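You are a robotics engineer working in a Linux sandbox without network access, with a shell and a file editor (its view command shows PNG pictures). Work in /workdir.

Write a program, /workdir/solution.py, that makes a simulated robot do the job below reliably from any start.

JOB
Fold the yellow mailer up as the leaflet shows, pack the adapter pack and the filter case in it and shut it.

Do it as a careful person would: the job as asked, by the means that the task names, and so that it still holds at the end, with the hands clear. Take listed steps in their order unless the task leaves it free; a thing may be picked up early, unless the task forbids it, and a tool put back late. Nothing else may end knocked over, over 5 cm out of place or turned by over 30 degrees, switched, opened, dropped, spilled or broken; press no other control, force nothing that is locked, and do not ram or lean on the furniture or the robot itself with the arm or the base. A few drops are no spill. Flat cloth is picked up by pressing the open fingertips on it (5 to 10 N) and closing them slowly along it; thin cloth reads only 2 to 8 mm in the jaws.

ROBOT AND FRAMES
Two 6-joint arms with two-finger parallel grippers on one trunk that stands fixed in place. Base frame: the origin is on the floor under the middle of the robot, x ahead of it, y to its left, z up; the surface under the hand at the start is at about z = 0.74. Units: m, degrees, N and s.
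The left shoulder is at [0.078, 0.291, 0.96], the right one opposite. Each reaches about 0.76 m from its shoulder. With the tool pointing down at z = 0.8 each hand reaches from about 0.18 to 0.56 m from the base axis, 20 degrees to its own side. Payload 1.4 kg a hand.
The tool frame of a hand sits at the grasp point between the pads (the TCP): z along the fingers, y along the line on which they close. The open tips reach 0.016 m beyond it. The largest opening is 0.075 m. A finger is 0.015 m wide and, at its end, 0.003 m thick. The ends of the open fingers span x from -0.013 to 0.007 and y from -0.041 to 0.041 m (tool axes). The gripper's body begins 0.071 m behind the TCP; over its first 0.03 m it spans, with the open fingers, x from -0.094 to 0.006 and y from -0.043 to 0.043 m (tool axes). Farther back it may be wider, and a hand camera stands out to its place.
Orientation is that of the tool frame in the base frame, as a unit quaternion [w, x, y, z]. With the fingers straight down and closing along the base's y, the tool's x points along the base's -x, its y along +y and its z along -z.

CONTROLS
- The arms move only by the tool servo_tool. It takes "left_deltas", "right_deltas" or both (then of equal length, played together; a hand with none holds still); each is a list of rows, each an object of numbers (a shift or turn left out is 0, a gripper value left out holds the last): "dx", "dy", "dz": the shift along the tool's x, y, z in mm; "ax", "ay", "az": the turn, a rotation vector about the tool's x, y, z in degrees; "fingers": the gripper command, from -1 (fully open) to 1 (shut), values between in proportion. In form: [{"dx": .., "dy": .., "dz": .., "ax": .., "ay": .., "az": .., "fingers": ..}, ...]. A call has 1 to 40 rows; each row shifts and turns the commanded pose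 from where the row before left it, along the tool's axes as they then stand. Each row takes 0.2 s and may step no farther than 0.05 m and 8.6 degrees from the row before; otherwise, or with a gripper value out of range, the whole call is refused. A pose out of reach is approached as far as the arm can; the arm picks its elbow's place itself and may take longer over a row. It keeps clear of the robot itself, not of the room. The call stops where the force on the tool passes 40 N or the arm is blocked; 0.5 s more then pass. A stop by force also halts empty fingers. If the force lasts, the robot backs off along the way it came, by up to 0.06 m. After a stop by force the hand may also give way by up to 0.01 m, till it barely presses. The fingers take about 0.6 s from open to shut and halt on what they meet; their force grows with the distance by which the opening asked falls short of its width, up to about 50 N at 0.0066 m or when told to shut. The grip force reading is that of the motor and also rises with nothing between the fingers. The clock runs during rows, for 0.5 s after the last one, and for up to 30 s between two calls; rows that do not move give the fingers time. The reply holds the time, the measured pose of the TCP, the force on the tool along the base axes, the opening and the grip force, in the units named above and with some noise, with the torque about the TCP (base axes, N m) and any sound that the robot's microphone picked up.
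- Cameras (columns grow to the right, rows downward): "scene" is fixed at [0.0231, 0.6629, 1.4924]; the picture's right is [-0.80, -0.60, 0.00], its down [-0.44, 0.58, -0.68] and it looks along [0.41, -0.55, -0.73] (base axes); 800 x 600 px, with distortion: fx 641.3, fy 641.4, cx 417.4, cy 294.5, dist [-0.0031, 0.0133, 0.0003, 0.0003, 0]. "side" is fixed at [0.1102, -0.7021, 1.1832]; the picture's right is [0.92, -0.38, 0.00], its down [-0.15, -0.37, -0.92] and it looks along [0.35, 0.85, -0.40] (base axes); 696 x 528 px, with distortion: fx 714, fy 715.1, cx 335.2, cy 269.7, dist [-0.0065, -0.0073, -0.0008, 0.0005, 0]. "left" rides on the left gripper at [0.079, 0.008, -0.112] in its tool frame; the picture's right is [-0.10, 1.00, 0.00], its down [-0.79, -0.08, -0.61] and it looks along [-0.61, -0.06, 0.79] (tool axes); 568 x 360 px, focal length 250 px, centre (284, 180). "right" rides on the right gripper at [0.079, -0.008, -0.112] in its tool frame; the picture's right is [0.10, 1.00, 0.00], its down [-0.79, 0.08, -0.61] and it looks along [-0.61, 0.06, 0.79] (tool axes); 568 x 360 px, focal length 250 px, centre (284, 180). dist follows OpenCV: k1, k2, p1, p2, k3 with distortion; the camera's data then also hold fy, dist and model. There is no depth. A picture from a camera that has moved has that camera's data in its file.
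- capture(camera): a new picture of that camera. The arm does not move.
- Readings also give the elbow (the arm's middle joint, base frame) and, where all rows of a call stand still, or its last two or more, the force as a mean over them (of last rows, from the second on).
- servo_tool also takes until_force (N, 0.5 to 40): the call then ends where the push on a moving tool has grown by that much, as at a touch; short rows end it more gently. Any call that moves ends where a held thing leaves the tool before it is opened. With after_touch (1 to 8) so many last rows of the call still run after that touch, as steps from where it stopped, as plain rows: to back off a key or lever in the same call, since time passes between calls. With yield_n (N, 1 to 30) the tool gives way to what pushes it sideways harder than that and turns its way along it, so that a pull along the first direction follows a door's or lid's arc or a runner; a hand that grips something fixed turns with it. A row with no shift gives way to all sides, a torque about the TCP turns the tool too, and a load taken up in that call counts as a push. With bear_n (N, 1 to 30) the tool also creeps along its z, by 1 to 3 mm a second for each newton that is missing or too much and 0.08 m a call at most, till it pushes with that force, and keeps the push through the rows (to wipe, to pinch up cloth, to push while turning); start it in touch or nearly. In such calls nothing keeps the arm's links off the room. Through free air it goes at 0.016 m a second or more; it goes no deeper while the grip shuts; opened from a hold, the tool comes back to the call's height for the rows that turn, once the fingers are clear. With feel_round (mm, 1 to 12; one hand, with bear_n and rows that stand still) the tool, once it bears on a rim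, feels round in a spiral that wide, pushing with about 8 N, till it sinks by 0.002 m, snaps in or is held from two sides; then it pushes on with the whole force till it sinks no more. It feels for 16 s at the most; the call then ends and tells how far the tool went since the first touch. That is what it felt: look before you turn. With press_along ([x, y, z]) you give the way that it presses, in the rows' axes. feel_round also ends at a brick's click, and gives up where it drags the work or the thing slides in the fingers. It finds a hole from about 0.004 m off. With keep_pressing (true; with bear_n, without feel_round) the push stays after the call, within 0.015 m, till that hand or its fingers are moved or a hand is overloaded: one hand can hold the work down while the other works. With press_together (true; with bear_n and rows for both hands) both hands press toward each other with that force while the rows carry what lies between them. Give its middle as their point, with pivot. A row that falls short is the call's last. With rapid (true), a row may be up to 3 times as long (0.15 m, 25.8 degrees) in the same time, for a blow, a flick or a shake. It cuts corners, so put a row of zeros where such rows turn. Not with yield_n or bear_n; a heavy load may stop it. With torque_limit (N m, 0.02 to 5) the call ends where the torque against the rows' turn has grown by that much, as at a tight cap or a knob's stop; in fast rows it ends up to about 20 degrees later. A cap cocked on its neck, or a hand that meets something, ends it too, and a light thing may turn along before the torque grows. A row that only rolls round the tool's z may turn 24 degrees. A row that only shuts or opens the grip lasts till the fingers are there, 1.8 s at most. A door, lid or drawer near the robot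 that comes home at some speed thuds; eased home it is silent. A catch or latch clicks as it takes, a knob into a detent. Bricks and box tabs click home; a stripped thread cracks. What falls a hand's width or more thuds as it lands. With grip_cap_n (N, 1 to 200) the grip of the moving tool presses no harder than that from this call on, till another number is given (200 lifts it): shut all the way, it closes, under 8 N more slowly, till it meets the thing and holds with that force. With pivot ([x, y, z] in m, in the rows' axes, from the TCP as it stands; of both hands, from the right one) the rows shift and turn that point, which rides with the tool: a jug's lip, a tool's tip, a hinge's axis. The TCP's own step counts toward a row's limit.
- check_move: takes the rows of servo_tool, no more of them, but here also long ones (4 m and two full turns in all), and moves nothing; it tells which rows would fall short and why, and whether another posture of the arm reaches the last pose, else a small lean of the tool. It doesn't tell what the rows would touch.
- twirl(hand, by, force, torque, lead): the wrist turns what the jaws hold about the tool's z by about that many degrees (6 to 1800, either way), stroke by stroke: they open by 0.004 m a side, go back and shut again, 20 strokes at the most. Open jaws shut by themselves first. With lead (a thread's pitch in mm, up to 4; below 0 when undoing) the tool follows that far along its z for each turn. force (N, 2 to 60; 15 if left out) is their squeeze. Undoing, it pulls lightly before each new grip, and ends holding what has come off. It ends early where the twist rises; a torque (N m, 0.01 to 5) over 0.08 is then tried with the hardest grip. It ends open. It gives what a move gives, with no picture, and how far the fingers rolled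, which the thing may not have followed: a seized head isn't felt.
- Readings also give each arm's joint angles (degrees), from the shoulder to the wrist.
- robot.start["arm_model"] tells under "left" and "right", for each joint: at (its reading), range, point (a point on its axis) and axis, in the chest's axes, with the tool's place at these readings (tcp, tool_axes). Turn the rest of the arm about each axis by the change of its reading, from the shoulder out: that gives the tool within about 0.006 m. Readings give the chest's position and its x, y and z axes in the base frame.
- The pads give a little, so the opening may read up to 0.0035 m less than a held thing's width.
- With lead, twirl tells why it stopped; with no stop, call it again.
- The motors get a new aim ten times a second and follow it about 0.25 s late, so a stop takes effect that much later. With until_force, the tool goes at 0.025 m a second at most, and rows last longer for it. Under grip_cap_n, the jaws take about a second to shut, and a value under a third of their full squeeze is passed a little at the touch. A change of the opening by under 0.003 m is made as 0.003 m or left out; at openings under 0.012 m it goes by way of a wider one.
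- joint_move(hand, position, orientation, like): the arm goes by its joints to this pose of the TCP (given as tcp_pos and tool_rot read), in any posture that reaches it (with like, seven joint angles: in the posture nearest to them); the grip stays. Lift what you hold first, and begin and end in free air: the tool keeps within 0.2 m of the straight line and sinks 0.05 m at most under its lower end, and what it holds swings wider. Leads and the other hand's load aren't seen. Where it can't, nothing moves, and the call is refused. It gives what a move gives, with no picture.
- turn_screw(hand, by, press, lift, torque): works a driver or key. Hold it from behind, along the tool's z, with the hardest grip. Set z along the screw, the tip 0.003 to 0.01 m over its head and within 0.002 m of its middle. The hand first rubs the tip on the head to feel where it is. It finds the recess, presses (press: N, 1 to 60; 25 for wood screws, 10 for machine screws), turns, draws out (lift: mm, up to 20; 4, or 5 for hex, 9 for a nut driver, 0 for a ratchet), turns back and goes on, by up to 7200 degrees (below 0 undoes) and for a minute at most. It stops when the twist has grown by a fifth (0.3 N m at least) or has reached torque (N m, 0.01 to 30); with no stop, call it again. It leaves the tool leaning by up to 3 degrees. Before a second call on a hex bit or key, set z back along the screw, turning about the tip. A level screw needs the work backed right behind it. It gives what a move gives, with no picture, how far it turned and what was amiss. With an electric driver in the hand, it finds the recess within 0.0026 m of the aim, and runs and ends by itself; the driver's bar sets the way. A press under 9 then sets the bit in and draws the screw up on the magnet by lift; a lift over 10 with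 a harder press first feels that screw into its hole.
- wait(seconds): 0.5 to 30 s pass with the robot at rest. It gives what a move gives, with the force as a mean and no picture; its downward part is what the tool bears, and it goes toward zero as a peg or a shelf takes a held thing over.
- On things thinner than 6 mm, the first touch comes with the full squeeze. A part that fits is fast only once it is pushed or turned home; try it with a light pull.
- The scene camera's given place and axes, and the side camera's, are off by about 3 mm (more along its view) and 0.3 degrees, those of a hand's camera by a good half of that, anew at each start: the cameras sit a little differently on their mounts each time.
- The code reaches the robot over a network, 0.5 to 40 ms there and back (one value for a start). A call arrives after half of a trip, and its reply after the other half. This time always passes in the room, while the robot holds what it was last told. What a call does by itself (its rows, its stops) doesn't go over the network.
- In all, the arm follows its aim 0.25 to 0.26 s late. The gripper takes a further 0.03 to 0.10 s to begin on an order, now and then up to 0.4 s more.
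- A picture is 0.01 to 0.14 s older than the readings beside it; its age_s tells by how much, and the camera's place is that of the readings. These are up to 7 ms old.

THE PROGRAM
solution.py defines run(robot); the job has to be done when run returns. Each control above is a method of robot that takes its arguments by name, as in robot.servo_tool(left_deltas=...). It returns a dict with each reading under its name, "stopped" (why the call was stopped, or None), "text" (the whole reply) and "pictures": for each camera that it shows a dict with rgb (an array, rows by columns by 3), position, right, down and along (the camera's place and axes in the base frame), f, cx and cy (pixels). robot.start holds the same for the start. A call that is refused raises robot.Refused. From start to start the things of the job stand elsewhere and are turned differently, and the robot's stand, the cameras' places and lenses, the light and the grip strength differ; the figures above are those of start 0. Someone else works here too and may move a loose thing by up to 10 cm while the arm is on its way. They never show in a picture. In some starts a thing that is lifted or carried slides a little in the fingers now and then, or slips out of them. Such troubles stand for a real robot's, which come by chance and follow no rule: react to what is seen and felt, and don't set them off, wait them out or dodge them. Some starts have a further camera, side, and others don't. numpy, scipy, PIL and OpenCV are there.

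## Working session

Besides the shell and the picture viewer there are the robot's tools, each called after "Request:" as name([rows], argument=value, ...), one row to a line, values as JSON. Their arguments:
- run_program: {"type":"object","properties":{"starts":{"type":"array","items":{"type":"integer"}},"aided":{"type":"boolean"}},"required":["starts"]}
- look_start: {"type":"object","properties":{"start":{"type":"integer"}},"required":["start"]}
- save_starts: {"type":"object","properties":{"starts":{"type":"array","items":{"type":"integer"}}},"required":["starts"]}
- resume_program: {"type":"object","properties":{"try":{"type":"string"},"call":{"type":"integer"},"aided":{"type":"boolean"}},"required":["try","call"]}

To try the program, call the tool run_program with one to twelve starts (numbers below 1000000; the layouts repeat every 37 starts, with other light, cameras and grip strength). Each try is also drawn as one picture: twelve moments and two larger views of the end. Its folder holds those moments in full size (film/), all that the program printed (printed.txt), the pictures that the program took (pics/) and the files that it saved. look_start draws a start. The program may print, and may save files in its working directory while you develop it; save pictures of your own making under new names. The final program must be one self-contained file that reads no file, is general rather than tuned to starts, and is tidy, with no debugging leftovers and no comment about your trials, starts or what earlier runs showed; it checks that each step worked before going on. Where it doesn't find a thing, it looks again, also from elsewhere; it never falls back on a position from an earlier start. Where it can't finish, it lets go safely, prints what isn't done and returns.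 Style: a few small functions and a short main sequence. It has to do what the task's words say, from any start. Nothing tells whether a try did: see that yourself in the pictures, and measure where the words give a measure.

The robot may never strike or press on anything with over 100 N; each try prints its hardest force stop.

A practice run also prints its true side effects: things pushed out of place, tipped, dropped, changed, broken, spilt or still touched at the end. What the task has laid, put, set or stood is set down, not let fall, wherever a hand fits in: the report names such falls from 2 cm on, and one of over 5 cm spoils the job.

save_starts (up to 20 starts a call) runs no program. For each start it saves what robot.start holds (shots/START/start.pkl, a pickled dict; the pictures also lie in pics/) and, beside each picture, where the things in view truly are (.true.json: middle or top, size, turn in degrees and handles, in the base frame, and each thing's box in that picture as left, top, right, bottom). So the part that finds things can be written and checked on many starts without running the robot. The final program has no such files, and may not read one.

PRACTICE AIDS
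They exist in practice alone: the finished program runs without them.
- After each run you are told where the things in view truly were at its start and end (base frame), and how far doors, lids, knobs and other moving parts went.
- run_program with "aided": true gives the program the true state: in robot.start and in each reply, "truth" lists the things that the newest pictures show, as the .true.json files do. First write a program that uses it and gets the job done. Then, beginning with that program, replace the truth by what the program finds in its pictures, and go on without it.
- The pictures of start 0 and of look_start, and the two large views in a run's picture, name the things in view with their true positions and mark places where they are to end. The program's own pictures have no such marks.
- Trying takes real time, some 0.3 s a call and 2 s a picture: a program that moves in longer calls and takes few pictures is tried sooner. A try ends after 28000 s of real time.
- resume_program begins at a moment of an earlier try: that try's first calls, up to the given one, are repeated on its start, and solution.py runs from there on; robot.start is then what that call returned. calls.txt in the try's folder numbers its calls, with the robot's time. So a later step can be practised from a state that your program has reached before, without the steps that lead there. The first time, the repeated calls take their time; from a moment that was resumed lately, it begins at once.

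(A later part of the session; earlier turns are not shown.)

```bash
cd /workdir; ls; wc -l *.py; cat core.py
```

```text
__pycache__
blank0.py
cal1.pkl
cal1.py
cal2.py
cal3.py
cal34.pkl
cal4.py
caps.pkl
caps.py
core.py
dev.py
dry.py
geo.py
gv.py
kin.py
lab.py
lib0.py
marks.pkl
old
p1.py
p2.py
p3.py
p4.py
p5.py
p6.py
pics
plan.py
runs
shots
sight34.pkl
solution.py
sp.npy
start0
state.pkl
stiff.py
t1.py
t2.py
tab.py
top.py
v
   51 blank0.py
   15 cal1.py
   27 cal2.py
   43 cal3.py
   12 cal4.py
   50 caps.py
  504 core.py
  131 dev.py
    7 dry.py
   23 geo.py
   16 gv.py
   59 kin.py
  160 lab.py
   21 lib0.py
   19 p1.py
   13 p2.py
   16 p3.py
    8 p4.py
   10 p5.py
    8 p6.py
   40 plan.py
   61 solution.py
   21 stiff.py
   17 t1.py
   13 t2.py
   14 tab.py
   17 top.py
 1376 total
import cv2
import numpy as np
from scipy.ndimage import map_coordinates
from scipy.optimize import least_squares

X, Y, Z = np.eye(3)
TABLE = 740.0
CARD = 2.6


class Failed(Exception):
    """A step that did not work."""


# ---------------------------------------------------------------- geometry

def turn(axis, degrees):
    return cv2.Rodrigues(np.radians(np.asarray(axis, float) * degrees))[0]


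def rotvec(R):
    return np.degrees(cv2.Rodrigues(R)[0].ravel())


def pose(p=(0, 0, 0), R=np.eye(3)):
    T = np.eye(4)
    T[:3, :3], T[:3, 3] = R, p
    return T


def inv(T):
    return pose(-T[:3, :3].T @ T[:3, 3], T[:3, :3].T)


def apply(T, points):
    return np.asarray(points, float) @ T[:3, :3].T + T[:3, 3]


def shift(v):
    """The pose for a shift and a rotation vector."""
    return pose(v[:3], turn(v[3:], 1))


def unshift(T):
    return np.r_[T[:3, 3], rotvec(T[:3, :3])]


def on_table(x, y, yaw):
    return pose((x, y, TABLE), turn(Z, yaw))


def place_of(T):
    return np.array([T[0, 3], T[1, 3], np.degrees(np.arctan2(T[1, 0], T[0, 0]))])


def wrap(degrees, period=360):
    return (degrees + period / 2) % period - period / 2


# ---------------------------------------------------------------- the blank
# Mailer frame: origin under the middle of the floor, x towards the lid, y to the left.

def whole(half):
    return half + [(x, -y) for x, y in half[::-1]]


def cut_panels():
    """name: (parent, a point on the crease, way out from the crease, outline)"""
    ear = [(59, 85), (59, 133), (63, 137.7), (99.5, 137.7), (113.8, 113), (115.5, 85)]
    panels = {
        'floor': (None, None, None, whole([(-56.5, 88.2), (56.5, 88.2)])),
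        'front wall': ('floor', (-56.5, 0), -X,
                       whole([(-106.5, 1), (-109.7, 7.8), (-117.6, 11), (-117.6, 85), (-56.5, 85)])),
        'back wall': ('floor', (56.5, 0), X, whole([(56.5, 85), (117.5, 85)])),
        'lid': ('back wall', (117.5, 0), X, whole([(117.5, 77.3), (227.3, 77.3)])),
        'tuck flap': ('lid', (227.3, 0), X,
                      whole([(227.3, 72.7), (262, 72.6), (272.5, 69.2), (279, 62.7), (282.1, 53)]))}
    for side, s in (('left', 1), ('right', -1)):
        for name, parent, crease, outline in (
                ('front ear', 'front wall', 85, [(-x, y) for x, y in ear]),
                ('back ear', 'back wall', 85, ear),
                ('outer wall', 'floor', 88.2, [(-57.5, 88.2), (-57.5, 149.3), (57.5, 149.3), (57.5, 88.2)]),
                ('wall top', f'{side} outer wall', 149.3, [(-54, 149.3), (-53.8, 156.2), (53.8, 156.2), (54, 149.3)]),
                ('inner wall', f'{side} wall top', 156.2, [(-53.8, 156.2), (-51, 215.9), (51, 215.9), (53.8, 156.2)]),
                ('lid wing', 'lid', 77.3, [(119.5, 77.3), (122.5, 88.5), (128, 98.3), (138.7, 110.2), (152.4, 120.4),
                                           (168, 129.3), (202.5, 129.3), (220.7, 77.3)])):
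            panels[f'{side} {name}'] = (parent, (0, s * crease), s * Y, [(x, s * y) for x, y in outline])
    return panels


PANELS = cut_panels()
NAMES = list(PANELS)
CORNER = np.array([125, 225])


def flat_map():
    """The panel at each place of the flat blank, in half millimetres; -1 beside it."""
    labels = np.full((900, 820), -1, np.int8)
    for i, (_, _, _, outline) in enumerate(PANELS.values()):
        cv2.fillPoly(labels, [np.round((outline + CORNER) * 32).astype(np.int32)], i, shift=4)
    return labels


LABELS = flat_map()


def panel_at(points):
    u, v = np.round((points[:, :2] + CORNER) * 2).astype(int).T
    return LABELS[v.clip(0, 899), u.clip(0, 819)]


def rim_points():
    """Points round each panel: panel, place, outward normal, and whether the card is cut there."""
    rows = []
    for i, (_, _, _, outline) in enumerate(PANELS.values()):
        P = np.c_[outline, np.zeros(len(outline))]
        Q = np.roll(P, -1, 0)
        sense = np.sign(np.cross(P, Q)[:, 2].sum())
        for a, b in zip(P, Q):
            length = np.linalg.norm(b - a)
            normal = sense * np.cross(b - a, Z) / length
            rows += [(i, *(a + (b - a) * t / length), *normal) for t in np.arange(3, length - 2.9, 4)]
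    rows = np.array(rows)
    place, normal = rows[:, 1:4], rows[:, 4:]
    return rows[:, 0].astype(int), place, normal, panel_at(place + 0.8 * normal) < 0


OWNER, RIM, NORMAL, CUT = rim_points()


def panel_poses(fold):
    """Each panel's pose in the mailer frame; its own z = 0 is the middle of the card."""
    poses = {'floor': pose((0, 0, CARD / 2))}
    for name in NAMES[1:]:
        parent, point, way, _ = PANELS[name]
        R, p = turn((way[1], -way[0], 0), fold[name]), np.r_[point, 0]
        poses[name] = poses[parent] @ pose(p - R @ p, R)
    return np.array(list(poses.values()))


class Mailer:
    """Where the mailer lies and how far each crease is folded."""

    def __init__(self, frame, fold=None):
        self.frame = frame
        self.fold = dict(fold or dict.fromkeys(NAMES[1:], 0.0))


# ---------------------------------------------------------------- pictures

class Picture:
    def __init__(self, data):
        self.data = data
        axes = np.array([data['right'], data['down'], data['along']], float).T
        self.pose = pose(np.array(data['position']) * 1000, turn(rotvec(axes), 1))
        self.rgb = cv2.GaussianBlur(np.asarray(data['rgb'], np.float32), (0, 0), 0.6)
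        r, g, b = cv2.split(self.rgb)
        self.chroma = (r + g) / 2 - b
        self.yellow = 2 * (np.minimum(r, 1.25 * g) - b) / (r + g + 20)

    def project(self, points):
        """Pixels of points given in the camera's frame."""
        d = self.data
        x, y = np.moveaxis(points[..., :2] / np.maximum(points[..., 2:], 1), -1, 0)
        k1, k2, p1, p2, k3 = d.get('dist', [0] * 5)
        r = np.minimum(x * x + y * y, 2)
        g = 1 + k1 * r + k2 * r ** 2 + k3 * r ** 3
        x, y = x * g + 2 * p1 * x * y + p2 * (r + 2 * x * x), y * g + p1 * (r + 2 * y * y) + 2 * p2 * x * y
        return np.stack([d['cx'] - 0.5 + d['f'] * x, d['cy'] - 0.5 + d.get('fy', d['f']) * y], -1)

    def pixels(self, points):
        return self.project(apply(inv(self.pose), points))


def sample(image, pixels, outside=np.nan):
    return map_coordinates(image, [pixels[..., 1], pixels[..., 0]], order=1, cval=outside)


def card_on_ray(poses, eye, points, skip):
    """How far along each ray from the eye (1 at its point) the nearest panel other than skip lies."""
    nearest = np.full(len(points), np.inf)
    for i, T in enumerate(poses):
        a, b = apply(inv(T), eye), apply(inv(T), points)
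        t = a[2] / (a[2] - b[:, 2] + 1e-9)
        hit = (t > 0) & (t < 9) & (skip != i) & (panel_at(a + t.clip(0, 9)[:, None] * (b - a)) == i)
        nearest[hit] = np.minimum(nearest[hit], t[hit])
    return nearest


def carry(poses, owner, points):
    return np.einsum('nij,nj->ni', poses[owner, :3, :3], points) + poses[owner, :3, 3]


def expected_edges(picture, mailer):
    """The rim points where the yellow should end in this picture: index, place, pixel and normal."""
    poses = inv(picture.pose) @ mailer.frame @ panel_poses(mailer.fold)
    facing = -np.sign((poses[:, :3, 2] * poses[:, :3, 3]).sum(1))[OWNER, None] * Z * CARD / 2
    points = carry(poses, OWNER, RIM + facing)
    pixel = picture.project(points)

    def seen_step(step):
        return picture.project(carry(poses, OWNER, RIM + facing + step)) - pixel

    normal = seen_step(np.cross(NORMAL, Z)) @ [[0, 1], [-1, 0]]
    normal /= np.linalg.norm(normal, axis=1)[:, None] + 1e-9
    spread = (seen_step(NORMAL) * normal).sum(1)
    normal *= np.sign(spread)[:, None]
    eye = np.zeros(3)
    beyond = points + np.c_[normal, 0 * spread] * points[:, 2:] * 3 / picture.data['f']
    bare = card_on_ray(poses, eye, beyond, OWNER) == np.inf
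    dark_cut = CUT & ((seen_step(-2 * facing) * normal).sum(1) > 1)
    shown = card_on_ray(poses, eye, points, OWNER) > 0.98
    ok = shown & (bare | dark_cut) & (np.abs(spread) > 0.1) & (points[:, 2] > 40)
    ok &= np.isfinite(sample(picture.yellow, pixel))
    return np.flatnonzero(ok), (RIM + facing)[ok], pixel[ok], normal[ok]


def nearest_edges(picture, pixel, normal, reach):
    """How far along each normal the yellow really ends; nan where it doesn't within reach."""
    steps = np.arange(-reach - 3, reach + 3.1, 0.5)
    line = pixel[:, None] + steps[:, None] * normal[:, None]
    chroma, yellow = sample(picture.chroma, line), sample(picture.yellow, line)
    drop = np.nan_to_num(chroma[:, 3:-7] - chroma[:, 7:-3])
    strong = (drop > 0.25 * np.maximum(chroma[:, :-10], 20)) & (yellow[:, :-10] > 0.55)
    peak = strong[:, 1:-1] & (drop[:, 1:-1] >= drop[:, :-2]) & (drop[:, 1:-1] > drop[:, 2:])
    k = np.argmax(peak * (reach + 1 - np.abs(steps[6:-6])), 1)
    a, b, c = (drop[np.arange(len(k)), k + j] for j in range(3))
    offset = steps[k + 6] + 0.25 * (a - c) / (a - 2 * b + c - 1e-6)
    return np.where(peak.any(1), offset, np.nan)


def fit(pictures, mailer, slack, loose, reaches=(20, 14, 9, 6, 4, 2, 2)):
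    """Fit the mailer to the edges in the pictures. slack: the doubt in its pose, loose: that in
    the named creases. Gives the fitted mailer and the share of its expected edges that were found."""
    doubt = np.r_[slack, list(loose.values())]

    def varied(v):
        fold = {name: mailer.fold[name] + a for name, a in zip(loose, v[6:])}
        return Mailer(mailer.frame @ shift(v[:6]), {**mailer.fold, **fold})

    def misfit(v):
        m = varied(v)
        poses = m.frame @ panel_poses(m.fold)
        return np.concatenate([((p.pixels(carry(poses, OWNER[i], rim)) - target) * normal).sum(1)
                               for p, i, rim, target, normal in matches])

    v = np.zeros(len(doubt))
    for reach in reaches:
        matches, expected = [], 1
        for picture in pictures:
            i, rim, pixel, normal = expected_edges(picture, varied(v))
            offset = nearest_edges(picture, pixel, normal, reach)
            ok = np.isfinite(offset)
            matches.append((picture, i[ok], rim[ok], (pixel + offset[:, None] * normal)[ok], normal[ok]))
            expected += len(i)
        error = misfit(v)
        J = np.array([(misfit(v + 0.01 * e) - error) / 0.01 for e in np.eye(len(v))]).T
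        step, scale = np.zeros(len(v)), reach / 4
        for _ in range(6):
            weight = 0.1 / (scale ** 2 + (error + J @ step) ** 2)
            step = -np.linalg.solve(J.T * weight @ J + np.diag(doubt ** -2.0), J.T * weight @ error + v / doubt ** 2)
        v = v + step
    return varied(v), (np.abs(misfit(v)) < 1).sum() / expected


# ---------------------------------------------------------------- the arms

DOWN = np.diag([-1.0, 1, -1])
FLANGE = pose((166.3, 0, -44), np.array([[0, 0, 1.0], [0, 1, 0], [-1, 0, 0]]))
TIP = np.array([3.0, 0, 15])
LIMITS = np.array([[-148, 173], [-88, 118], [14, 175], [-88, 88], [2, 178], [-118, 118]])
STIFFNESS = np.array([350, 420, 160, 21, 21, 14.0])
OPEN = 75.0


def forward(s, q):
    """The tool's pose for the joint angles of the left (s = 1) or right (s = -1) arm."""
    T = np.eye(4)
    for p, axis, angle in (((60, 300 * s, 960), -s * Z, q[0]), ((20, 0, 0), Y, q[1]), ((0, 0, 264), Y, q[2] - 90),
                           ((245, 0, 60), Y, q[3]), ((74, 0, 0), s * Z, q[4] - 90), ((0, 0, 0), -s * X, q[5])):
        T = T @ pose(p, turn(axis, angle))
    return T @ FLANGE


def joints(s, T):
    wrist = T @ inv(FLANGE)
    x, y, z = wrist[:3, 3] - (60, 300 * s, 960)
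    swing = np.degrees(np.arctan2(y, x))
    R = turn(Z, -swing) @ wrist[:3, :3]
    aside = np.degrees(np.arcsin(np.clip(R[1, 0], -1, 1)))
    dip = wrap(np.degrees(np.arctan2(-R[2, 0], R[0, 0])) - 90) + 90
    R = (turn(Y, dip) @ turn(Z, aside)).T @ R
    r = np.hypot(x, y) - 20 - 74 * np.cos(np.radians(dip))
    h = z + 74 * np.sin(np.radians(dip))
    d, upper, fore = np.hypot(r, h), 264, np.hypot(245, 60)
    if not 20 < d < upper + fore:
        raise Failed('a place is out of reach')
    shoulder = 90 - np.degrees(np.arctan2(h, r) + np.arccos((upper ** 2 + d * d - fore ** 2) / (2 * upper * d)))
    elbow = 180 - np.degrees(np.arccos((upper ** 2 + fore ** 2 - d * d) / (2 * upper * fore)) - np.arctan2(60, 245))
    return np.array([-s * swing, shoulder, elbow, dip - shoulder - elbow + 90, 90 + s * aside,
                     -s * np.degrees(np.arctan2(R[2, 1], R[1, 1]))])


def at(x, y, z, yaw=0, pitch=0, roll=0, gap=0, finger=0, push=0, fx=0, fy=0):
    """A stop of the left hand; the right hand takes its mirror image. The fingertips are at x, y, z:
    the middle between them, or the tip on the tool's +y (finger = 1) or -y (finger = -1) side.
    At yaw 0 the jaws close along y and the camera is on the -x side. pitch lowers the camera's side,
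    roll lowers the -y side. gap is the opening, push the force downward, fx and fy that along x and y."""
    return np.array([x, y, z, yaw, pitch, roll, gap, finger, push, fx, fy], float)


def tool_pose(stop):
    R = turn(Z, stop[3]) @ turn(Y, -stop[4]) @ turn(X, stop[5]) @ DOWN
    return pose(stop[:3] - R @ (TIP + stop[7] * stop[6] / 2 * Y), R)


def stop_of(T, gap, finger):
    R = T[:3, :3] @ DOWN
    angles = np.degrees([np.arctan2(R[1, 0], R[0, 0]), np.arcsin(R[2, 0]), np.arctan2(R[2, 1], R[2, 2])])
    return at(*apply(T, TIP + finger * gap / 2 * Y), *angles, gap, finger)


class Hand:
    """One arm: what it was last told, and how its true poses differ from its readings."""
    DOUBT = np.array([1, 1, 1, 3, 3, 3, 15, 15, 15, 1, 1, 1, 1.5, 1.5, 1.5, 0.2, 0.2, 0.2])

    def __init__(self, name, reply):
        self.name, self.s = name, 1 if name == 'left' else -1
        self.mirror = np.array([1, self.s, 1, self.s, 1, self.s, 1, self.s, 1, 1, self.s])
        self.set_errors(np.zeros(18))
        self.told = self.reading(reply)
        self.gap = min(OPEN, reply[name + '_gripper_width'] * 1000)

    def set_errors(self, errors):
        """Six joint offsets, the shift of the arm's foot and that of the camera."""
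        foot = pose((60, 300 * self.s, 900))
        self.errors, self.foot, self.mount = errors, foot @ shift(errors[6:12]) @ inv(foot), shift(errors[12:])

    def reading(self, reply):
        w, *v = reply[self.name + '_tool_rot']
        sine = np.linalg.norm(v)
        return pose(np.array(reply[self.name + '_tcp_pos']) * 1000,
                    turn(np.array(v) / sine, 2 * np.degrees(np.arctan2(sine, w))))

    def true(self, reading):
        return self.foot @ forward(self.s, joints(self.s, reading) + self.errors[:6])

    def order(self, frame, stop):
        """What to tell the arm so that it comes to this stop and pushes as asked."""
        q = joints(self.s, inv(self.foot) @ frame @ tool_pose(stop))
        if stop[8:].any():
            tip = TIP + stop[7] * stop[6] / 2 * Y
            moved = np.array([apply(forward(self.s, q + 0.01 * e), tip) for e in np.eye(6)])
            levers = (moved - apply(forward(self.s, q), tip)) / np.radians(0.01) / 1000
            q = q + np.degrees(levers @ frame[:3, :3] @ (stop[9], stop[10], -stop[8]) / STIFFNESS)
        return forward(self.s, q - self.errors[:6])

    def path(self, frame, stops, speed):
        """Orders, one for each row, that lead through the stops."""
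        stops = np.atleast_2d(stops) * self.mirror
        here = stop_of(inv(frame) @ self.true(self.told), self.gap, stops[0, 7])
        rows = []
        for there in stops:
            here[3] = there[3] + wrap(here[3] - there[3])
            line = np.linspace(here, there, 9)
            orders = [self.order(frame, stop) for stop in line]
            steps = np.array([unshift(inv(a) @ b) for a, b in zip(orders, orders[1:])])
            seconds = 8 * max(np.linalg.norm(steps[:, :3], axis=1).max() / speed,
                              np.linalg.norm(steps[:, 3:], axis=1).max() / 41, abs(there[6] - here[6]) / 800)
            line = np.linspace(here, there, 2 + int(seconds / 0.2))[1:]
            rows += [(self.order(frame, stop), stop[6]) for stop in line]
            here = there.copy()
        return rows

    def row(self, order, gap):
        step = unshift(inv(self.told) @ order)
        self.told, self.gap = order, gap
        values = np.r_[step, np.clip(1 - 2 * gap / OPEN, -1, 1)]
        return dict(zip(('dx', 'dy', 'dz', 'ax', 'ay', 'az', 'fingers'), values.tolist()))


class Cell:
    """The robot and what is known of the things before it."""

    def __init__(self, robot):
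        self.robot, self.reply = robot, robot.start
        self.left, self.right = Hand('left', self.reply), Hand('right', self.reply)
        self.mailer = Mailer(on_table(0, 0, 0))

    def other(self, hand):
        return self.right if hand is self.left else self.left

    def park(self, hand):
        """The stop at which the hand is out of the other's way."""
        side = on_table(340, hand.s * 330 + 0.8 * self.mailer.frame[1, 3], 0)
        return stop_of(inv(self.mailer.frame) @ side @ tool_pose(at(0, 0, 200) * hand.mirror), 0, 0) * hand.mirror

    def move(self, plans, speed=240, frame=None, **options):
        """Lead each hand through its stops, given in the mailer frame unless another is named."""
        frame = self.mailer.frame if frame is None else frame
        paths = {hand: hand.path(frame, stops, speed) for hand, stops in plans.items()}
        count = max(map(len, paths.values()))
        for first in range(0, count, 40):
            rows = {hand.name + '_deltas': [hand.row(*path[min(i, len(path) - 1)])
                                            for i in range(first, min(count, first + 40))]
                    for hand, path in paths.items()}
            self.reply = self.robot.servo_tool(**rows, **options)
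            if self.reply['stopped']:
                for hand in paths:
                    hand.told = hand.reading(self.reply)
                raise Failed(f"the arm stopped: {self.reply['stopped']}")

    def tip(self, hand, finger=0):
        """Where the hand's fingertips are, in the terms of its stops."""
        T = inv(self.mailer.frame) @ hand.true(hand.reading(self.reply))
        return stop_of(T, self.reply[hand.name + '_gripper_width'] * 1000, finger * hand.s) * hand.mirror

    def look(self, hand):
        """A picture from the hand's camera, with the camera's true pose."""
        picture = Picture(self.robot.capture(camera=hand.name)['pictures'][hand.name])
        picture.reading = hand.reading(self.reply)
        picture.on_tool = inv(picture.reading) @ picture.pose
        picture.pose = hand.true(picture.reading) @ hand.mount @ picture.on_tool
        return picture


def solve_errors(sightings, frame):
    """Both arms' errors and the blank's place, from its poses as the hand cameras saw them."""
    hands = list(sightings)

    def misfit(v):
        rest = [v[:3] / 20]
        blank = frame @ pose((v[0], v[1], 0), turn(Z, v[2]))
        for hand, errors in zip(hands, v[3:].reshape(-1, 18)):
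            hand.set_errors(errors)
            rest.append(errors / Hand.DOUBT)
            for reading, seen in sightings[hand]:
                rest.append(unshift(inv(blank) @ hand.true(reading) @ hand.mount @ seen) / [.4, .4, .4, .1, .1, .1])
        return np.concatenate(rest)

    best = least_squares(misfit, np.zeros(3 + 18 * len(hands)), method='lm').x
    return np.abs(misfit(best)).max(), frame @ pose((best[0], best[1], 0), turn(Z, best[2]))


# ---------------------------------------------------------------- steps

VIEWS = [at(-10, 130, 110, 0, 15, -45), at(-60, 60, 130, -20, 30, -20), at(-60, 90, 130, -70, 30, 25),
         at(-30, 100, 130, -80, 40, -5), at(-50, 90, 130, -30, 15, -20)]


def settle(stop):
    return [stop] * 3


def calibrate(cell):
    """Look at the flat blank from several sides with each hand and work out the arms' errors."""
    sightings = {}
    for hand in (cell.left, cell.right):
        cell.move({cell.other(hand): [cell.park(cell.other(hand))]})
        sightings[hand] = []
        for view in VIEWS:
            cell.move({hand: settle(view)})
            picture = cell.look(hand)
            seen, share = fit([picture], cell.mailer, [20, 20, 20, 4, 4, 4], {}, (36, 28, 20, 14, 9, 6, 4, 2, 2))
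            print(hand.name, round(share, 2), unshift(inv(cell.mailer.frame) @ seen.frame))
            if share > 0.5:
                sightings[hand].append((picture.reading, picture.on_tool @ inv(picture.pose) @ seen.frame))
    worst, cell.mailer.frame = solve_errors(sightings, cell.mailer.frame)
    print('worst', worst, place_of(cell.mailer.frame))


def changed(stop, **values):
    names = 'x y z yaw pitch roll gap finger push fx fy'.split()
    return np.array([values.get(name, old) for name, old in zip(names, stop)], float)


def above(stop, height):
    return changed(stop, z=stop[2] + height, push=0, fx=0, fy=0)


def press(cell, hand, stop, height=40):
    """Come down on a place and push on it."""
    cell.move({hand: [above(stop, height), above(stop, 8)]})
    cell.move({hand: [above(stop, 0), above(stop, 0), stop, stop]}, speed=50)


def arc(crease, radius, degrees, sense=1):
    """Across and up of a point that swings about a crease."""
    return crease + sense * radius * np.cos(np.radians(degrees)), CARD / 2 + radius * np.sin(np.radians(degrees))




def way(degrees):
    return np.array([np.cos(np.radians(degrees)), np.sin(np.radians(degrees))])


def survey(cell, loose, view=at(-70, 130, 150, -40, 35, -15)):
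    """Look at the mailer with both hands and fit its place and the named creases."""
    cell.move({cell.left: settle(view), cell.right: settle(view)})
    pictures = [cell.look(cell.left), cell.look(cell.right)]
    mailer, share = fit(pictures, cell.mailer, [15, 15, 1, 0.5, 0.5, 5], loose)
    cell.mailer = Mailer(on_table(*place_of(mailer.frame)), mailer.fold)
    return share
```

```bash
cd /workdir; cat solution.py; echo ------; cat lab.py; echo -----; cat dry.py; echo ----; cat plan.py
```

```text
import sys;sys.path.insert(0,'/workdir')
from lab import *
def cal(spy,cell,L,R):
    cell.mailer.frame=spy.frame()
    if not spy.dry: calibrate(cell)
    cell.move({R:[cell.park(R)]})
def caught(spy,cell,L,R):
    stop=at(-46,25,CARD,-90,0,2.5,75,1,4)
    press(cell,L,stop,45)
    cell.move({L:[changed(stop,gap=65)]*4+[changed(stop,gap=65,push=16,roll=0)]*2},grip_cap_n=5)
    stop=changed(stop,push=18)
    cell.move({L:[changed(stop,gap=60,roll=-a) for a in range(0,27,2)]},grip_cap_n=10);spy.show('rolled','fw',L,1);print(cell.reply['left_gripper_force'])
    cell.move({L:[changed(stop,roll=-26)]*2+[at(-47,25,30,-90,0,-26,75,1),at(-60,25,50,-90,0,20,75,1)]});spy.show('off','fw',L,1)
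    check(spy,cell,'fw',dict(fw=8))
def front(spy,cell,L,R):
    rest=cell.mailer.fold['front wall']
    hold=at(25,50,CARD,0,10,-40,0,0,22)
    d=min(10,61*way(rest)[1]-2)
    def S(a,force=3):
        x,z=(-56.5,1.3)+61*way(180-a)-d*way(180-max(a,70))
        f=force*way(90-a)-5*max(way(a)[0],0)*way(180-a)
        return at(x,25,z,-90,0,20,60,-1,-f[1],f[0])
    s0=above(S(rest),0)
    cell.move({R:[above(hold,100)],L:[changed(s0,x=-130,z=50)]})
    press(cell,R,hold)
    cell.move({L:[changed(s0,x=-130,z=20),changed(s0,x=-125),s0]+[S(a) for a in (rest,rest+5,30,45,60,75,90,105,120,135)]+[S(144,10)]},speed=80);spy.show('over','fw lfe',L,-1)
    cell.reply=spy.wait(seconds=15);spy.show('held','fw lfe',L,-1)
    cell.move({L:[S(a) for a in (120,100,80)]+[changed(s0,x=-75,z=90)]})
    cell.move({R:[above(hold,0),above(hold,100)]})
    check(spy,cell,'fw fe',dict(fw=85))
def tilted(a,gap,h=0):
    return above(stop_of(pose((-56.5,0,1.3),turn(Y,-a))@pose((56.5,0,-1.3))@tool_pose(at(-56.5,52,28,-90,30,0)),gap,0),h)
def B(a,r=112,y=110,force=1.7,pitch=10):
    x,z=(56.5,1.3)+r*way(a);f=force*way(a+90)
    return at(x,y,z,0,pitch,-50,0,0,-f[1],f[0])
def back1(spy,cell,L,R):
    g=tilted(5,40)
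    cell.move({R:[changed(above(g,70),y=90),above(g,40),g],L:[at(100,200,120,0,10,-50),at(168,155,40,0,10,-50)]})
    cell.move({R:[tilted(5,0)]*4+[tilted(30,0,110)]},grip_cap_n=25);spy.show('tilt','fw bw',R);print(spy.truth.get('left lid wing'))
    cell.move({L:[at(168,145,12,0,10,-50),at(168,108,12,0,10,-50)]},speed=80);spy.show('under','fw bw llw',L)
    cell.move({R:[tilted(5,0,15),tilted(0,0),tilted(0,40),tilted(0,40),tilted(0,40,50)]});spy.show('let go','fw bw llw',L)
    hold=at(-30,72,CARD,-100,40,0,0,0,18)
    cell.move({R:[changed(hold,z=85,y=120,x=-45,push=0)]})
    press(cell,R,hold,60);spy.show('hold','fw bw llw',R)
    for aa in ((10,20,35),(50,65),(80,95)):
        cell.move({L:[B(a) for a in aa]},speed=100);spy.show(aa[-1],'fw bw lid llw',L)
    cell.reply=spy.wait(seconds=4)
    cell.move({L:[B(a) for a in (80,60,40,30)]},speed=160);spy.show('back','fw bw lid llw',L)
def back2(spy,cell,L,R):
    hold=at(-30,72,CARD,-100,40,0,0,0,18);flap=at(-10,146,CARD,-75,30,-10,0,0,20)
    cell.move({R:[above(hold,0),above(hold,10),above(flap,15)]})
    press(cell,R,flap,10);spy.show('hold','fw bw llw',R)
    for aa in ((45,60,75),(90,110)):
        cell.move({L:[B(a) for a in aa]},speed=120);spy.show(aa[-1],'fw bw lid llw row',L)
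    cell.move({L:[B(118,90,85,2),B(126,70,55,2.5,0)]},speed=80);spy.show(126,'fw bw lid llw row',L)
    cell.move({L:[B(135,70,55,3,0),B(143,70,55,8,0)]},speed=80);spy.show(143,'fw bw lid lbe',L)
    cell.reply=spy.wait(seconds=15);spy.show('held','fw bw lid lbe',L)
    cell.move({L:[B(125,70,55,2,0),B(115,90,85),B(100),B(75),B(75,112,170),at(0,200,150,0,10,-50)]},speed=160)
    cell.move({R:[above(flap,0),above(flap,100)]})
    check(spy,cell,'fw fe bw be lid lw tf',dict(bw=85))
def run(robot): stages(robot,[cal,caught,front,back1,back2])
------
"""development harness: resume, truth, dry runs, clearances, drawing"""
import os,sys,pickle,copy,time
import numpy as np,cv2
import core
from core import *
import kin,geo,caps as _c,lib0
from scipy.spatial import cKDTree
np.set_printoptions(precision=1,suppress=True,linewidth=200)
_C,_SH=pickle.load(open('/workdir/caps.pkl','rb'))
SHORT={n:''.join(w[0] for w in n.split()) for n in NAMES[1:]};SHORT['lid']='lid'
LONG={v:k for k,v in SHORT.items()}
def G(gap): return 1-gap/37.5
def caps(name,T,gap): return _c.place(np.array([kin.chain(name,kin.ik(name,T))]),np.array([G(gap)]),_C)
def armgap(TL,TR,gl,gr):
    a,b=caps('left',TL,gl);c,d=caps('right',TR,gr)
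    return (_c.segdist(a[:,:,None],b[:,:,None],c[:,None],d[:,None])-_C[:,7][:,None]-_C[:,7]).min()
def shelf(name,T,gap):
    a,b=caps(name,T,gap);t=np.linspace(0,1,9)[:,None];p=a[:,2:,None]+t*(b-a)[:,2:,None]
    dx=p[...,0]-_SH[0];dz=np.maximum(p[...,2]-_SH[2],_SH[1]-p[...,2])
    return ((np.hypot(np.maximum(dx,0),np.maximum(dz,0))+np.minimum(np.maximum(dx,dz),0)).min(-1)-_C[2:,7]).min()
def margin(s,T):
    try: q=joints(s,T)
    except Failed: return -99
    return min((q-LIMITS[:,0]).min(),(LIMITS[:,1]-q).min())
_cl={}
def cloud(gap):
    k=round(gap)
    if k not in _cl: _cl[k]=geo.cloud(G(k))
    return _cl[k]
def gripgap(TL,TR,gl,gr):
    return cKDTree(apply(TL,cloud(gl))).query(apply(TR,cloud(gr))[::2],distance_upper_bound=99)[0].min()
from scipy.ndimage import distance_transform_edt
_DT=[(distance_transform_edt(np.pad(LABELS!=i,80,constant_values=True))/2).astype(np.float32) for i in range(len(NAMES))]
def cardgap(T,gap,fold,skip=(),tipfree=14):
    """clearance of the gripper (pose in mailer frame) to each panel, leaving out the last mm of the fingers"""
    P=cloud(gap);P=apply(T,P[P[:,2]<16-tipfree]);out={}
    for i,A in enumerate(panel_poses(fold)):
        if SHORT.get(NAMES[i],'floor') in skip: continue
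        Q=apply(inv(A),P);u,v=(np.round((Q[:,:2]+CORNER)*2).astype(int)+80).T
        d=_DT[i][v.clip(0,1059),u.clip(0,979)]
        ins=d<.6;dd=np.hypot(d,np.maximum(np.abs(Q[:,2])-1.3,0)).min()
        if ins.any() and dd<4:
            z=Q[ins,2];z=z[np.abs(z)<40]
            if len(z) and z.min()<0<z.max() and np.sort(np.abs(z))[0]<4: dd=-min(z.max(),-z.min())
        out[SHORT.get(NAMES[i],'floor')]=dd
    out['table']=P[:,2].min()
    return out
def F(**kw):
    f=dict.fromkeys(NAMES[1:],0.)
    for k,v in kw.items():
        for kk in ([k] if k in LONG else ['l'+k,'r'+k]): f[LONG[kk]]=v
    return f
def draw(scenes,path='/workdir/v/a.png',S=1.0):
    """scenes: list of (fold,[(T,gap)..],title); three views each"""
    rows=[]
    for fold,hands,title in scenes:
        ims=[]
        for R in (np.array([[0,-1,0],[-1,0,0],[0,0,-1.]]),np.array([[0,-1,0],[0,0,-1],[1,0,0.]]),np.array([[1,0,0],[0,0,-1],[0,1,0.]])):
            top=R[2,2]!=0;im=np.full((int(440*S) if top else int(440*S),int(560*S),3),235,np.uint8);c=np.array([280,240 if top else 400])*S
            items=[]
            for A,(_,_,_,o) in zip(panel_poses(fold),PANELS.values()):
                Q=apply(A,np.c_[o,np.zeros(len(o))])@R.T;items.append((Q[:,2].mean(),Q))
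            for _,Q in sorted(items,key=lambda t:-t[0]):
                q=[np.round(Q[:,:2]*S+c).astype(np.int32)];cv2.fillPoly(im,q,(90,210,240));cv2.polylines(im,q,True,(0,70,110))
            for (T,gap),col in zip(hands,((200,0,0),(0,0,200))):
                for p in (apply(T,cloud(gap))@R.T)[:,:2]*S+c: cv2.circle(im,(int(p[0]),int(p[1])),0,col)
            if not top: cv2.line(im,(0,int(c[1])),(9999,int(c[1])),(0,0,0))
            ims.append(im)
        cv2.putText(ims[0],title,(4,14),0,.45,(0,0,0));rows.append(np.hstack(ims))
    cv2.imwrite(path,np.vstack(rows))
def TP(stop,s=1): return tool_pose(np.array(stop)*[1,s,1,s,1,s,1,s,1,1,s])

class Spy:
    """wraps the robot: counts calls, keeps the truth and the state for resuming"""
    def __init__(s,robot):
        s.robot=robot;s.start=robot.start;s.Refused=robot.Refused;s.truth={};s.n=0;s.cell=None;s.pics=[];s.note(robot.start);s.last=robot.start;s.dry=isinstance(robot,Dry)
    def note(s,r):
        for t in r.get('truth',[]): s.truth[t['name'].replace('yellow mailer ','')]=t
    def key(s):
        r=s.last;return np.r_[np.r_[r['left_tcp_pos'],r['right_tcp_pos'],r['left_gripper_width']/3,r['right_gripper_width']/3]*1000,r['left_joint angles'],r['right_joint angles']]
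    def mark(s,name):
        """a moment to resume from"""
        print(f'MARK {name} call {s.n} t={s.last["clock"]}')
        if s.dry: return
        c=s.cell;d={k:v for k,v in c.__dict__.items() if k not in('robot','reply')}
        with open('/workdir/marks.pkl','ab') as f: pickle.dump((s.key(),name,s.n,s.truth,d),f)
    def restore(s):
        if s.start['clock']==0: return None
        f=open('/workdir/marks.pkl','rb');best=3;got=None
        try:
            while True:
                e=pickle.load(f);d=np.abs(e[0]-s.key()).sum()
                if d<best+.5: best=min(best,d);got=e
        except EOFError: pass
        assert got,'no mark here'
        s.n=got[2];s.truth={**got[3],**s.truth};s.cell.__dict__.update(got[4]);[setattr(h,'mirror',Hand(h.name,s.start).mirror) for h in (s.cell.left,s.cell.right)];print('resumed at',got[1],s.n);return got[1]
    def __getattr__(s,k):
        def call(**kw):
            r=getattr(s.robot,k)(**kw);s.n+=1;s.note(r)
            if 'left_tcp_pos' in r: s.last=r
            if r.get('stopped'): print('  !STOP',s.n,r['stopped'],r['text'][:600])
            for kk,v in r.items():
                if 'out of reach' in kk or 'sound' in kk or 'heard' in kk: print('  !',s.n,kk,v)
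            if k=='capture' and not s.dry:
                pickle.dump(dict(pic=r['pictures'][kw['camera']],reply={a:b for a,b in s.last.items() if a not in('pictures','arm_model')},truth=dict(s.truth),cam=kw['camera'],
                    errors={h.name:h.errors for h in(s.cell.left,s.cell.right)},frame=s.cell.mailer.frame,fold=dict(s.cell.mailer.fold)),open(f'pic{s.n:03d}.pkl','wb'))
            return r
        return call
    def frame(s):
        m=s.truth['yellow mailer'];return on_table(m['centre'][0]*1000,m['centre'][1]*1000,m['yaw']+90)
    def fold(s): return {n:s.truth[n]['now'] if n in s.truth else 0. for n in NAMES[1:]}
    def show(s,tag,keys='',hand=None,finger=0):
        c=s.cell;m=s.truth['yellow mailer'];t=''
        if hand:
            told=stop_of(inv(c.mailer.frame)@hand.true(hand.told),hand.gap,finger*hand.s)*hand.mirror;p=c.tip(hand,finger)
            t=f"{hand.name[0]} {p[:3]} off {p[:3]-told[:3]} w{p[6]:.0f} F{s.last[hand.name+'_wrist_force']}"
        print(s.n,tag,t,' '.join(f"{k}={s.truth[LONG[k]]['now']:.0f}" for k in keys.split() if LONG[k] in s.truth),'M',[round(v*1000) for v in m['centre']],m['yaw']+90,m.get('tilt'))
class Dry:
    Refused=ValueError
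    def __init__(s,n):
        s.start=lib0.start(n);s.start['truth']=list(lib0.truth(n).values());s.H={h:Hand(h,s.start) for h in('left','right')};s.n=0;s.t=0
        s.T={h:s.H[h].told for h in s.H};s.g={h:75 for h in s.H};s.worst=np.full(5,99.)
    def reply(s):
        s.n+=1;r={k:v for k,v in s.start.items() if k not in('pictures','truth')};r['stopped']=None;r['clock']=round(s.t,1)
        for h in s.H:
            r[h+'_tcp_pos']=list(s.T[h][:3,3]/1000);r[h+'_tool_rot']=list(kin.Rot.from_matrix(s.T[h][:3,:3]).as_quat(scalar_first=True));r[h+'_gripper_width']=s.g[h]/1000
        return r
    def servo_tool(s,**kw):
        rows={h:kw[h+'_deltas'] for h in s.H if h+'_deltas' in kw};w=[]
        for i in range(len(next(iter(rows.values())))):
            for h in rows:
                d=rows[h][i];v=np.array([d[k] for k in('dx','dy','dz','ax','ay','az')]);assert np.linalg.norm(v[:3])<50 and np.linalg.norm(v[3:])<8.6,v
                s.T[h]=s.T[h]@shift(v);s.g[h]=(1-d['fingers'])*37.5
            L,R=s.T['left'],s.T['right'];gl,gr=s.g['left'],s.g['right'];s.t+=.2
            w.append((gripgap(L,R,gl,gr),armgap(L,R,gl,gr),min(shelf(h,s.T[h],s.g[h]) for h in rows),margin(1,L),margin(-1,R)))
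        k=np.argmin(w,0);w=np.min(w,0);s.t+=.5;s.worst=np.minimum(s.worst,w)
        if (w<[10,10,10,4,4]).any():
            fr=sys._getframe(3);print('!!',s.n+1,fr.f_code.co_name,fr.f_lineno,'grip,arm,shelf,limL,limR',w,'rows',k,*[joints(s.H[h].s,s.T[h]).round() for h in rows],file=sys.stderr)
        return s.reply()
    def wait(s,seconds): s.t+=seconds;return s.reply()
    def capture(s,camera):
        r=s.reply();r['pictures']=s.start['pictures'];return r
def begin(robot):
    spy=Spy(robot);cell=Cell(spy);spy.cell=cell
    return spy,cell,spy.restore()
def check(spy,cell,loose,guess={},**kw):
    """survey, and compare with the truth"""
    for k,v in guess.items():
        for kk in ([k] if k in LONG else ['l'+k,'r'+k]): cell.mailer.fold[LONG[kk]]=v
    L={LONG[kk]:10 for k in loose.split() for kk in ([k] if k in LONG else ['l'+k,'r'+k])}
    keep=cell.mailer
    share=survey(cell,L,**kw)
    if spy.dry: cell.mailer=keep;return
    print(spy.n,'survey %.2f'%share,place_of(cell.mailer.frame),place_of(spy.frame()),' '.join(f"{SHORT[n]}={cell.mailer.fold[n]:.0f}/{spy.truth[n]['now'] if n in spy.truth else np.nan:.0f}" for n in L))
def stages(robot,steps,stop=None):
    """run the named steps, from the mark on if resumed"""
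    spy,cell,res=begin(robot);names=[f.__name__ for f in steps]
    for f in steps[names.index(res)+1 if res else 0:]:
        f(spy,cell,cell.left,cell.right);spy.mark(f.__name__)
        if f.__name__==stop: break
-----
import sys,io,contextlib,lab,solution
d=lab.Dry(int(sys.argv[1]) if len(sys.argv)>1 else 0)
if len(sys.argv)>4:
    for t in d.start['truth']:
        if t['name']=='yellow mailer': t['centre']=[float(sys.argv[2])/1000,float(sys.argv[3])/1000,.741];t['yaw']=float(sys.argv[4])-90
with contextlib.redirect_stdout(io.StringIO()): solution.run(d)
print('dry ok',d.n,'calls',round(d.t),'s',d.worst)
----
from lab import *
POSES=[(395,176,10),(340,270,0),(405,200,0),(360,100,0)]
def reach(stop,s,poses=None):
    out=[]
    for w in poses or POSES:
        T=on_table(*w)@TP(stop,s);m=margin(s,T)
        if m>-99:
            q=joints(s,T);j=np.minimum(q-LIMITS[:,0],LIMITS[:,1]-q).argmin()+1;sh=shelf('left' if s>0 else 'right',T,stop[6])
            out.append(f'{m:.0f}(J{j})'+(f'S{sh:.0f}' if sh<15 else ''))
        else: out.append('far')
    return ' '.join(out)
def rep(tag,stop,s,fold,other=None,poses=None,both=False):
    cg=cardgap(TP(stop,s),stop[6],fold);t=' '.join(f'{k}:{v:.0f}' for k,v in cg.items() if v<12 and k!='table')
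    o=''
    if other is not None:
        A,B=(stop,other) if s>0 else (other,stop);o=f' grip {gripgap(TP(A,1),TP(B,-1),A[6],B[6]):.0f}'
        try: o+=f' arm {min(armgap(on_table(*w)@TP(A,1),on_table(*w)@TP(B,-1),A[6],B[6]) for w in poses or POSES):.0f}'
        except Exception: pass
    print(f'{tag:10s}',reach(stop,s,poses),('| '+reach(stop,-s,poses)) if both else '','|',t,o)
import itertools
def mreach(stop,s,w):
    T=on_table(*w)@TP(stop,s);m=margin(s,T)
    return m if m<0 else min(m,shelf('left' if s>0 else 'right',T,stop[6])/2+3)
def search(frames,yaws,pitches,rolls,poses,sides=(1,-1),need=4,top=8):
    """frames: list of (stop, fold, skip)"""
    out=[]
    for o in itertools.product(yaws,pitches,rolls):
        c=99;who=''
        for st,fold,skip in frames:
            st=st.copy();st[3:6]=o;g=cardgap(TP(st),st[6],fold,skip);k=min(g,key=g.get)
            if g[k]<c: c=g[k];who=k
            if c<need: break
        if c<need: continue
        m=[]
        for s in sides:
            for w in poses:
                m.append(min(mreach(np.r_[st[:3],o,st[6:]],s,w) for st,_,_ in frames))
        out.append((min(m),c,who,o,np.round(m).astype(int).tolist()))
    out.sort(key=lambda t:-min(t[0],20)-min(t[1],12))
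    for t in out[:top]: print(f'  o={t[3]} clear {t[1]:.0f} ({t[2]}) reach {t[4]}')
```

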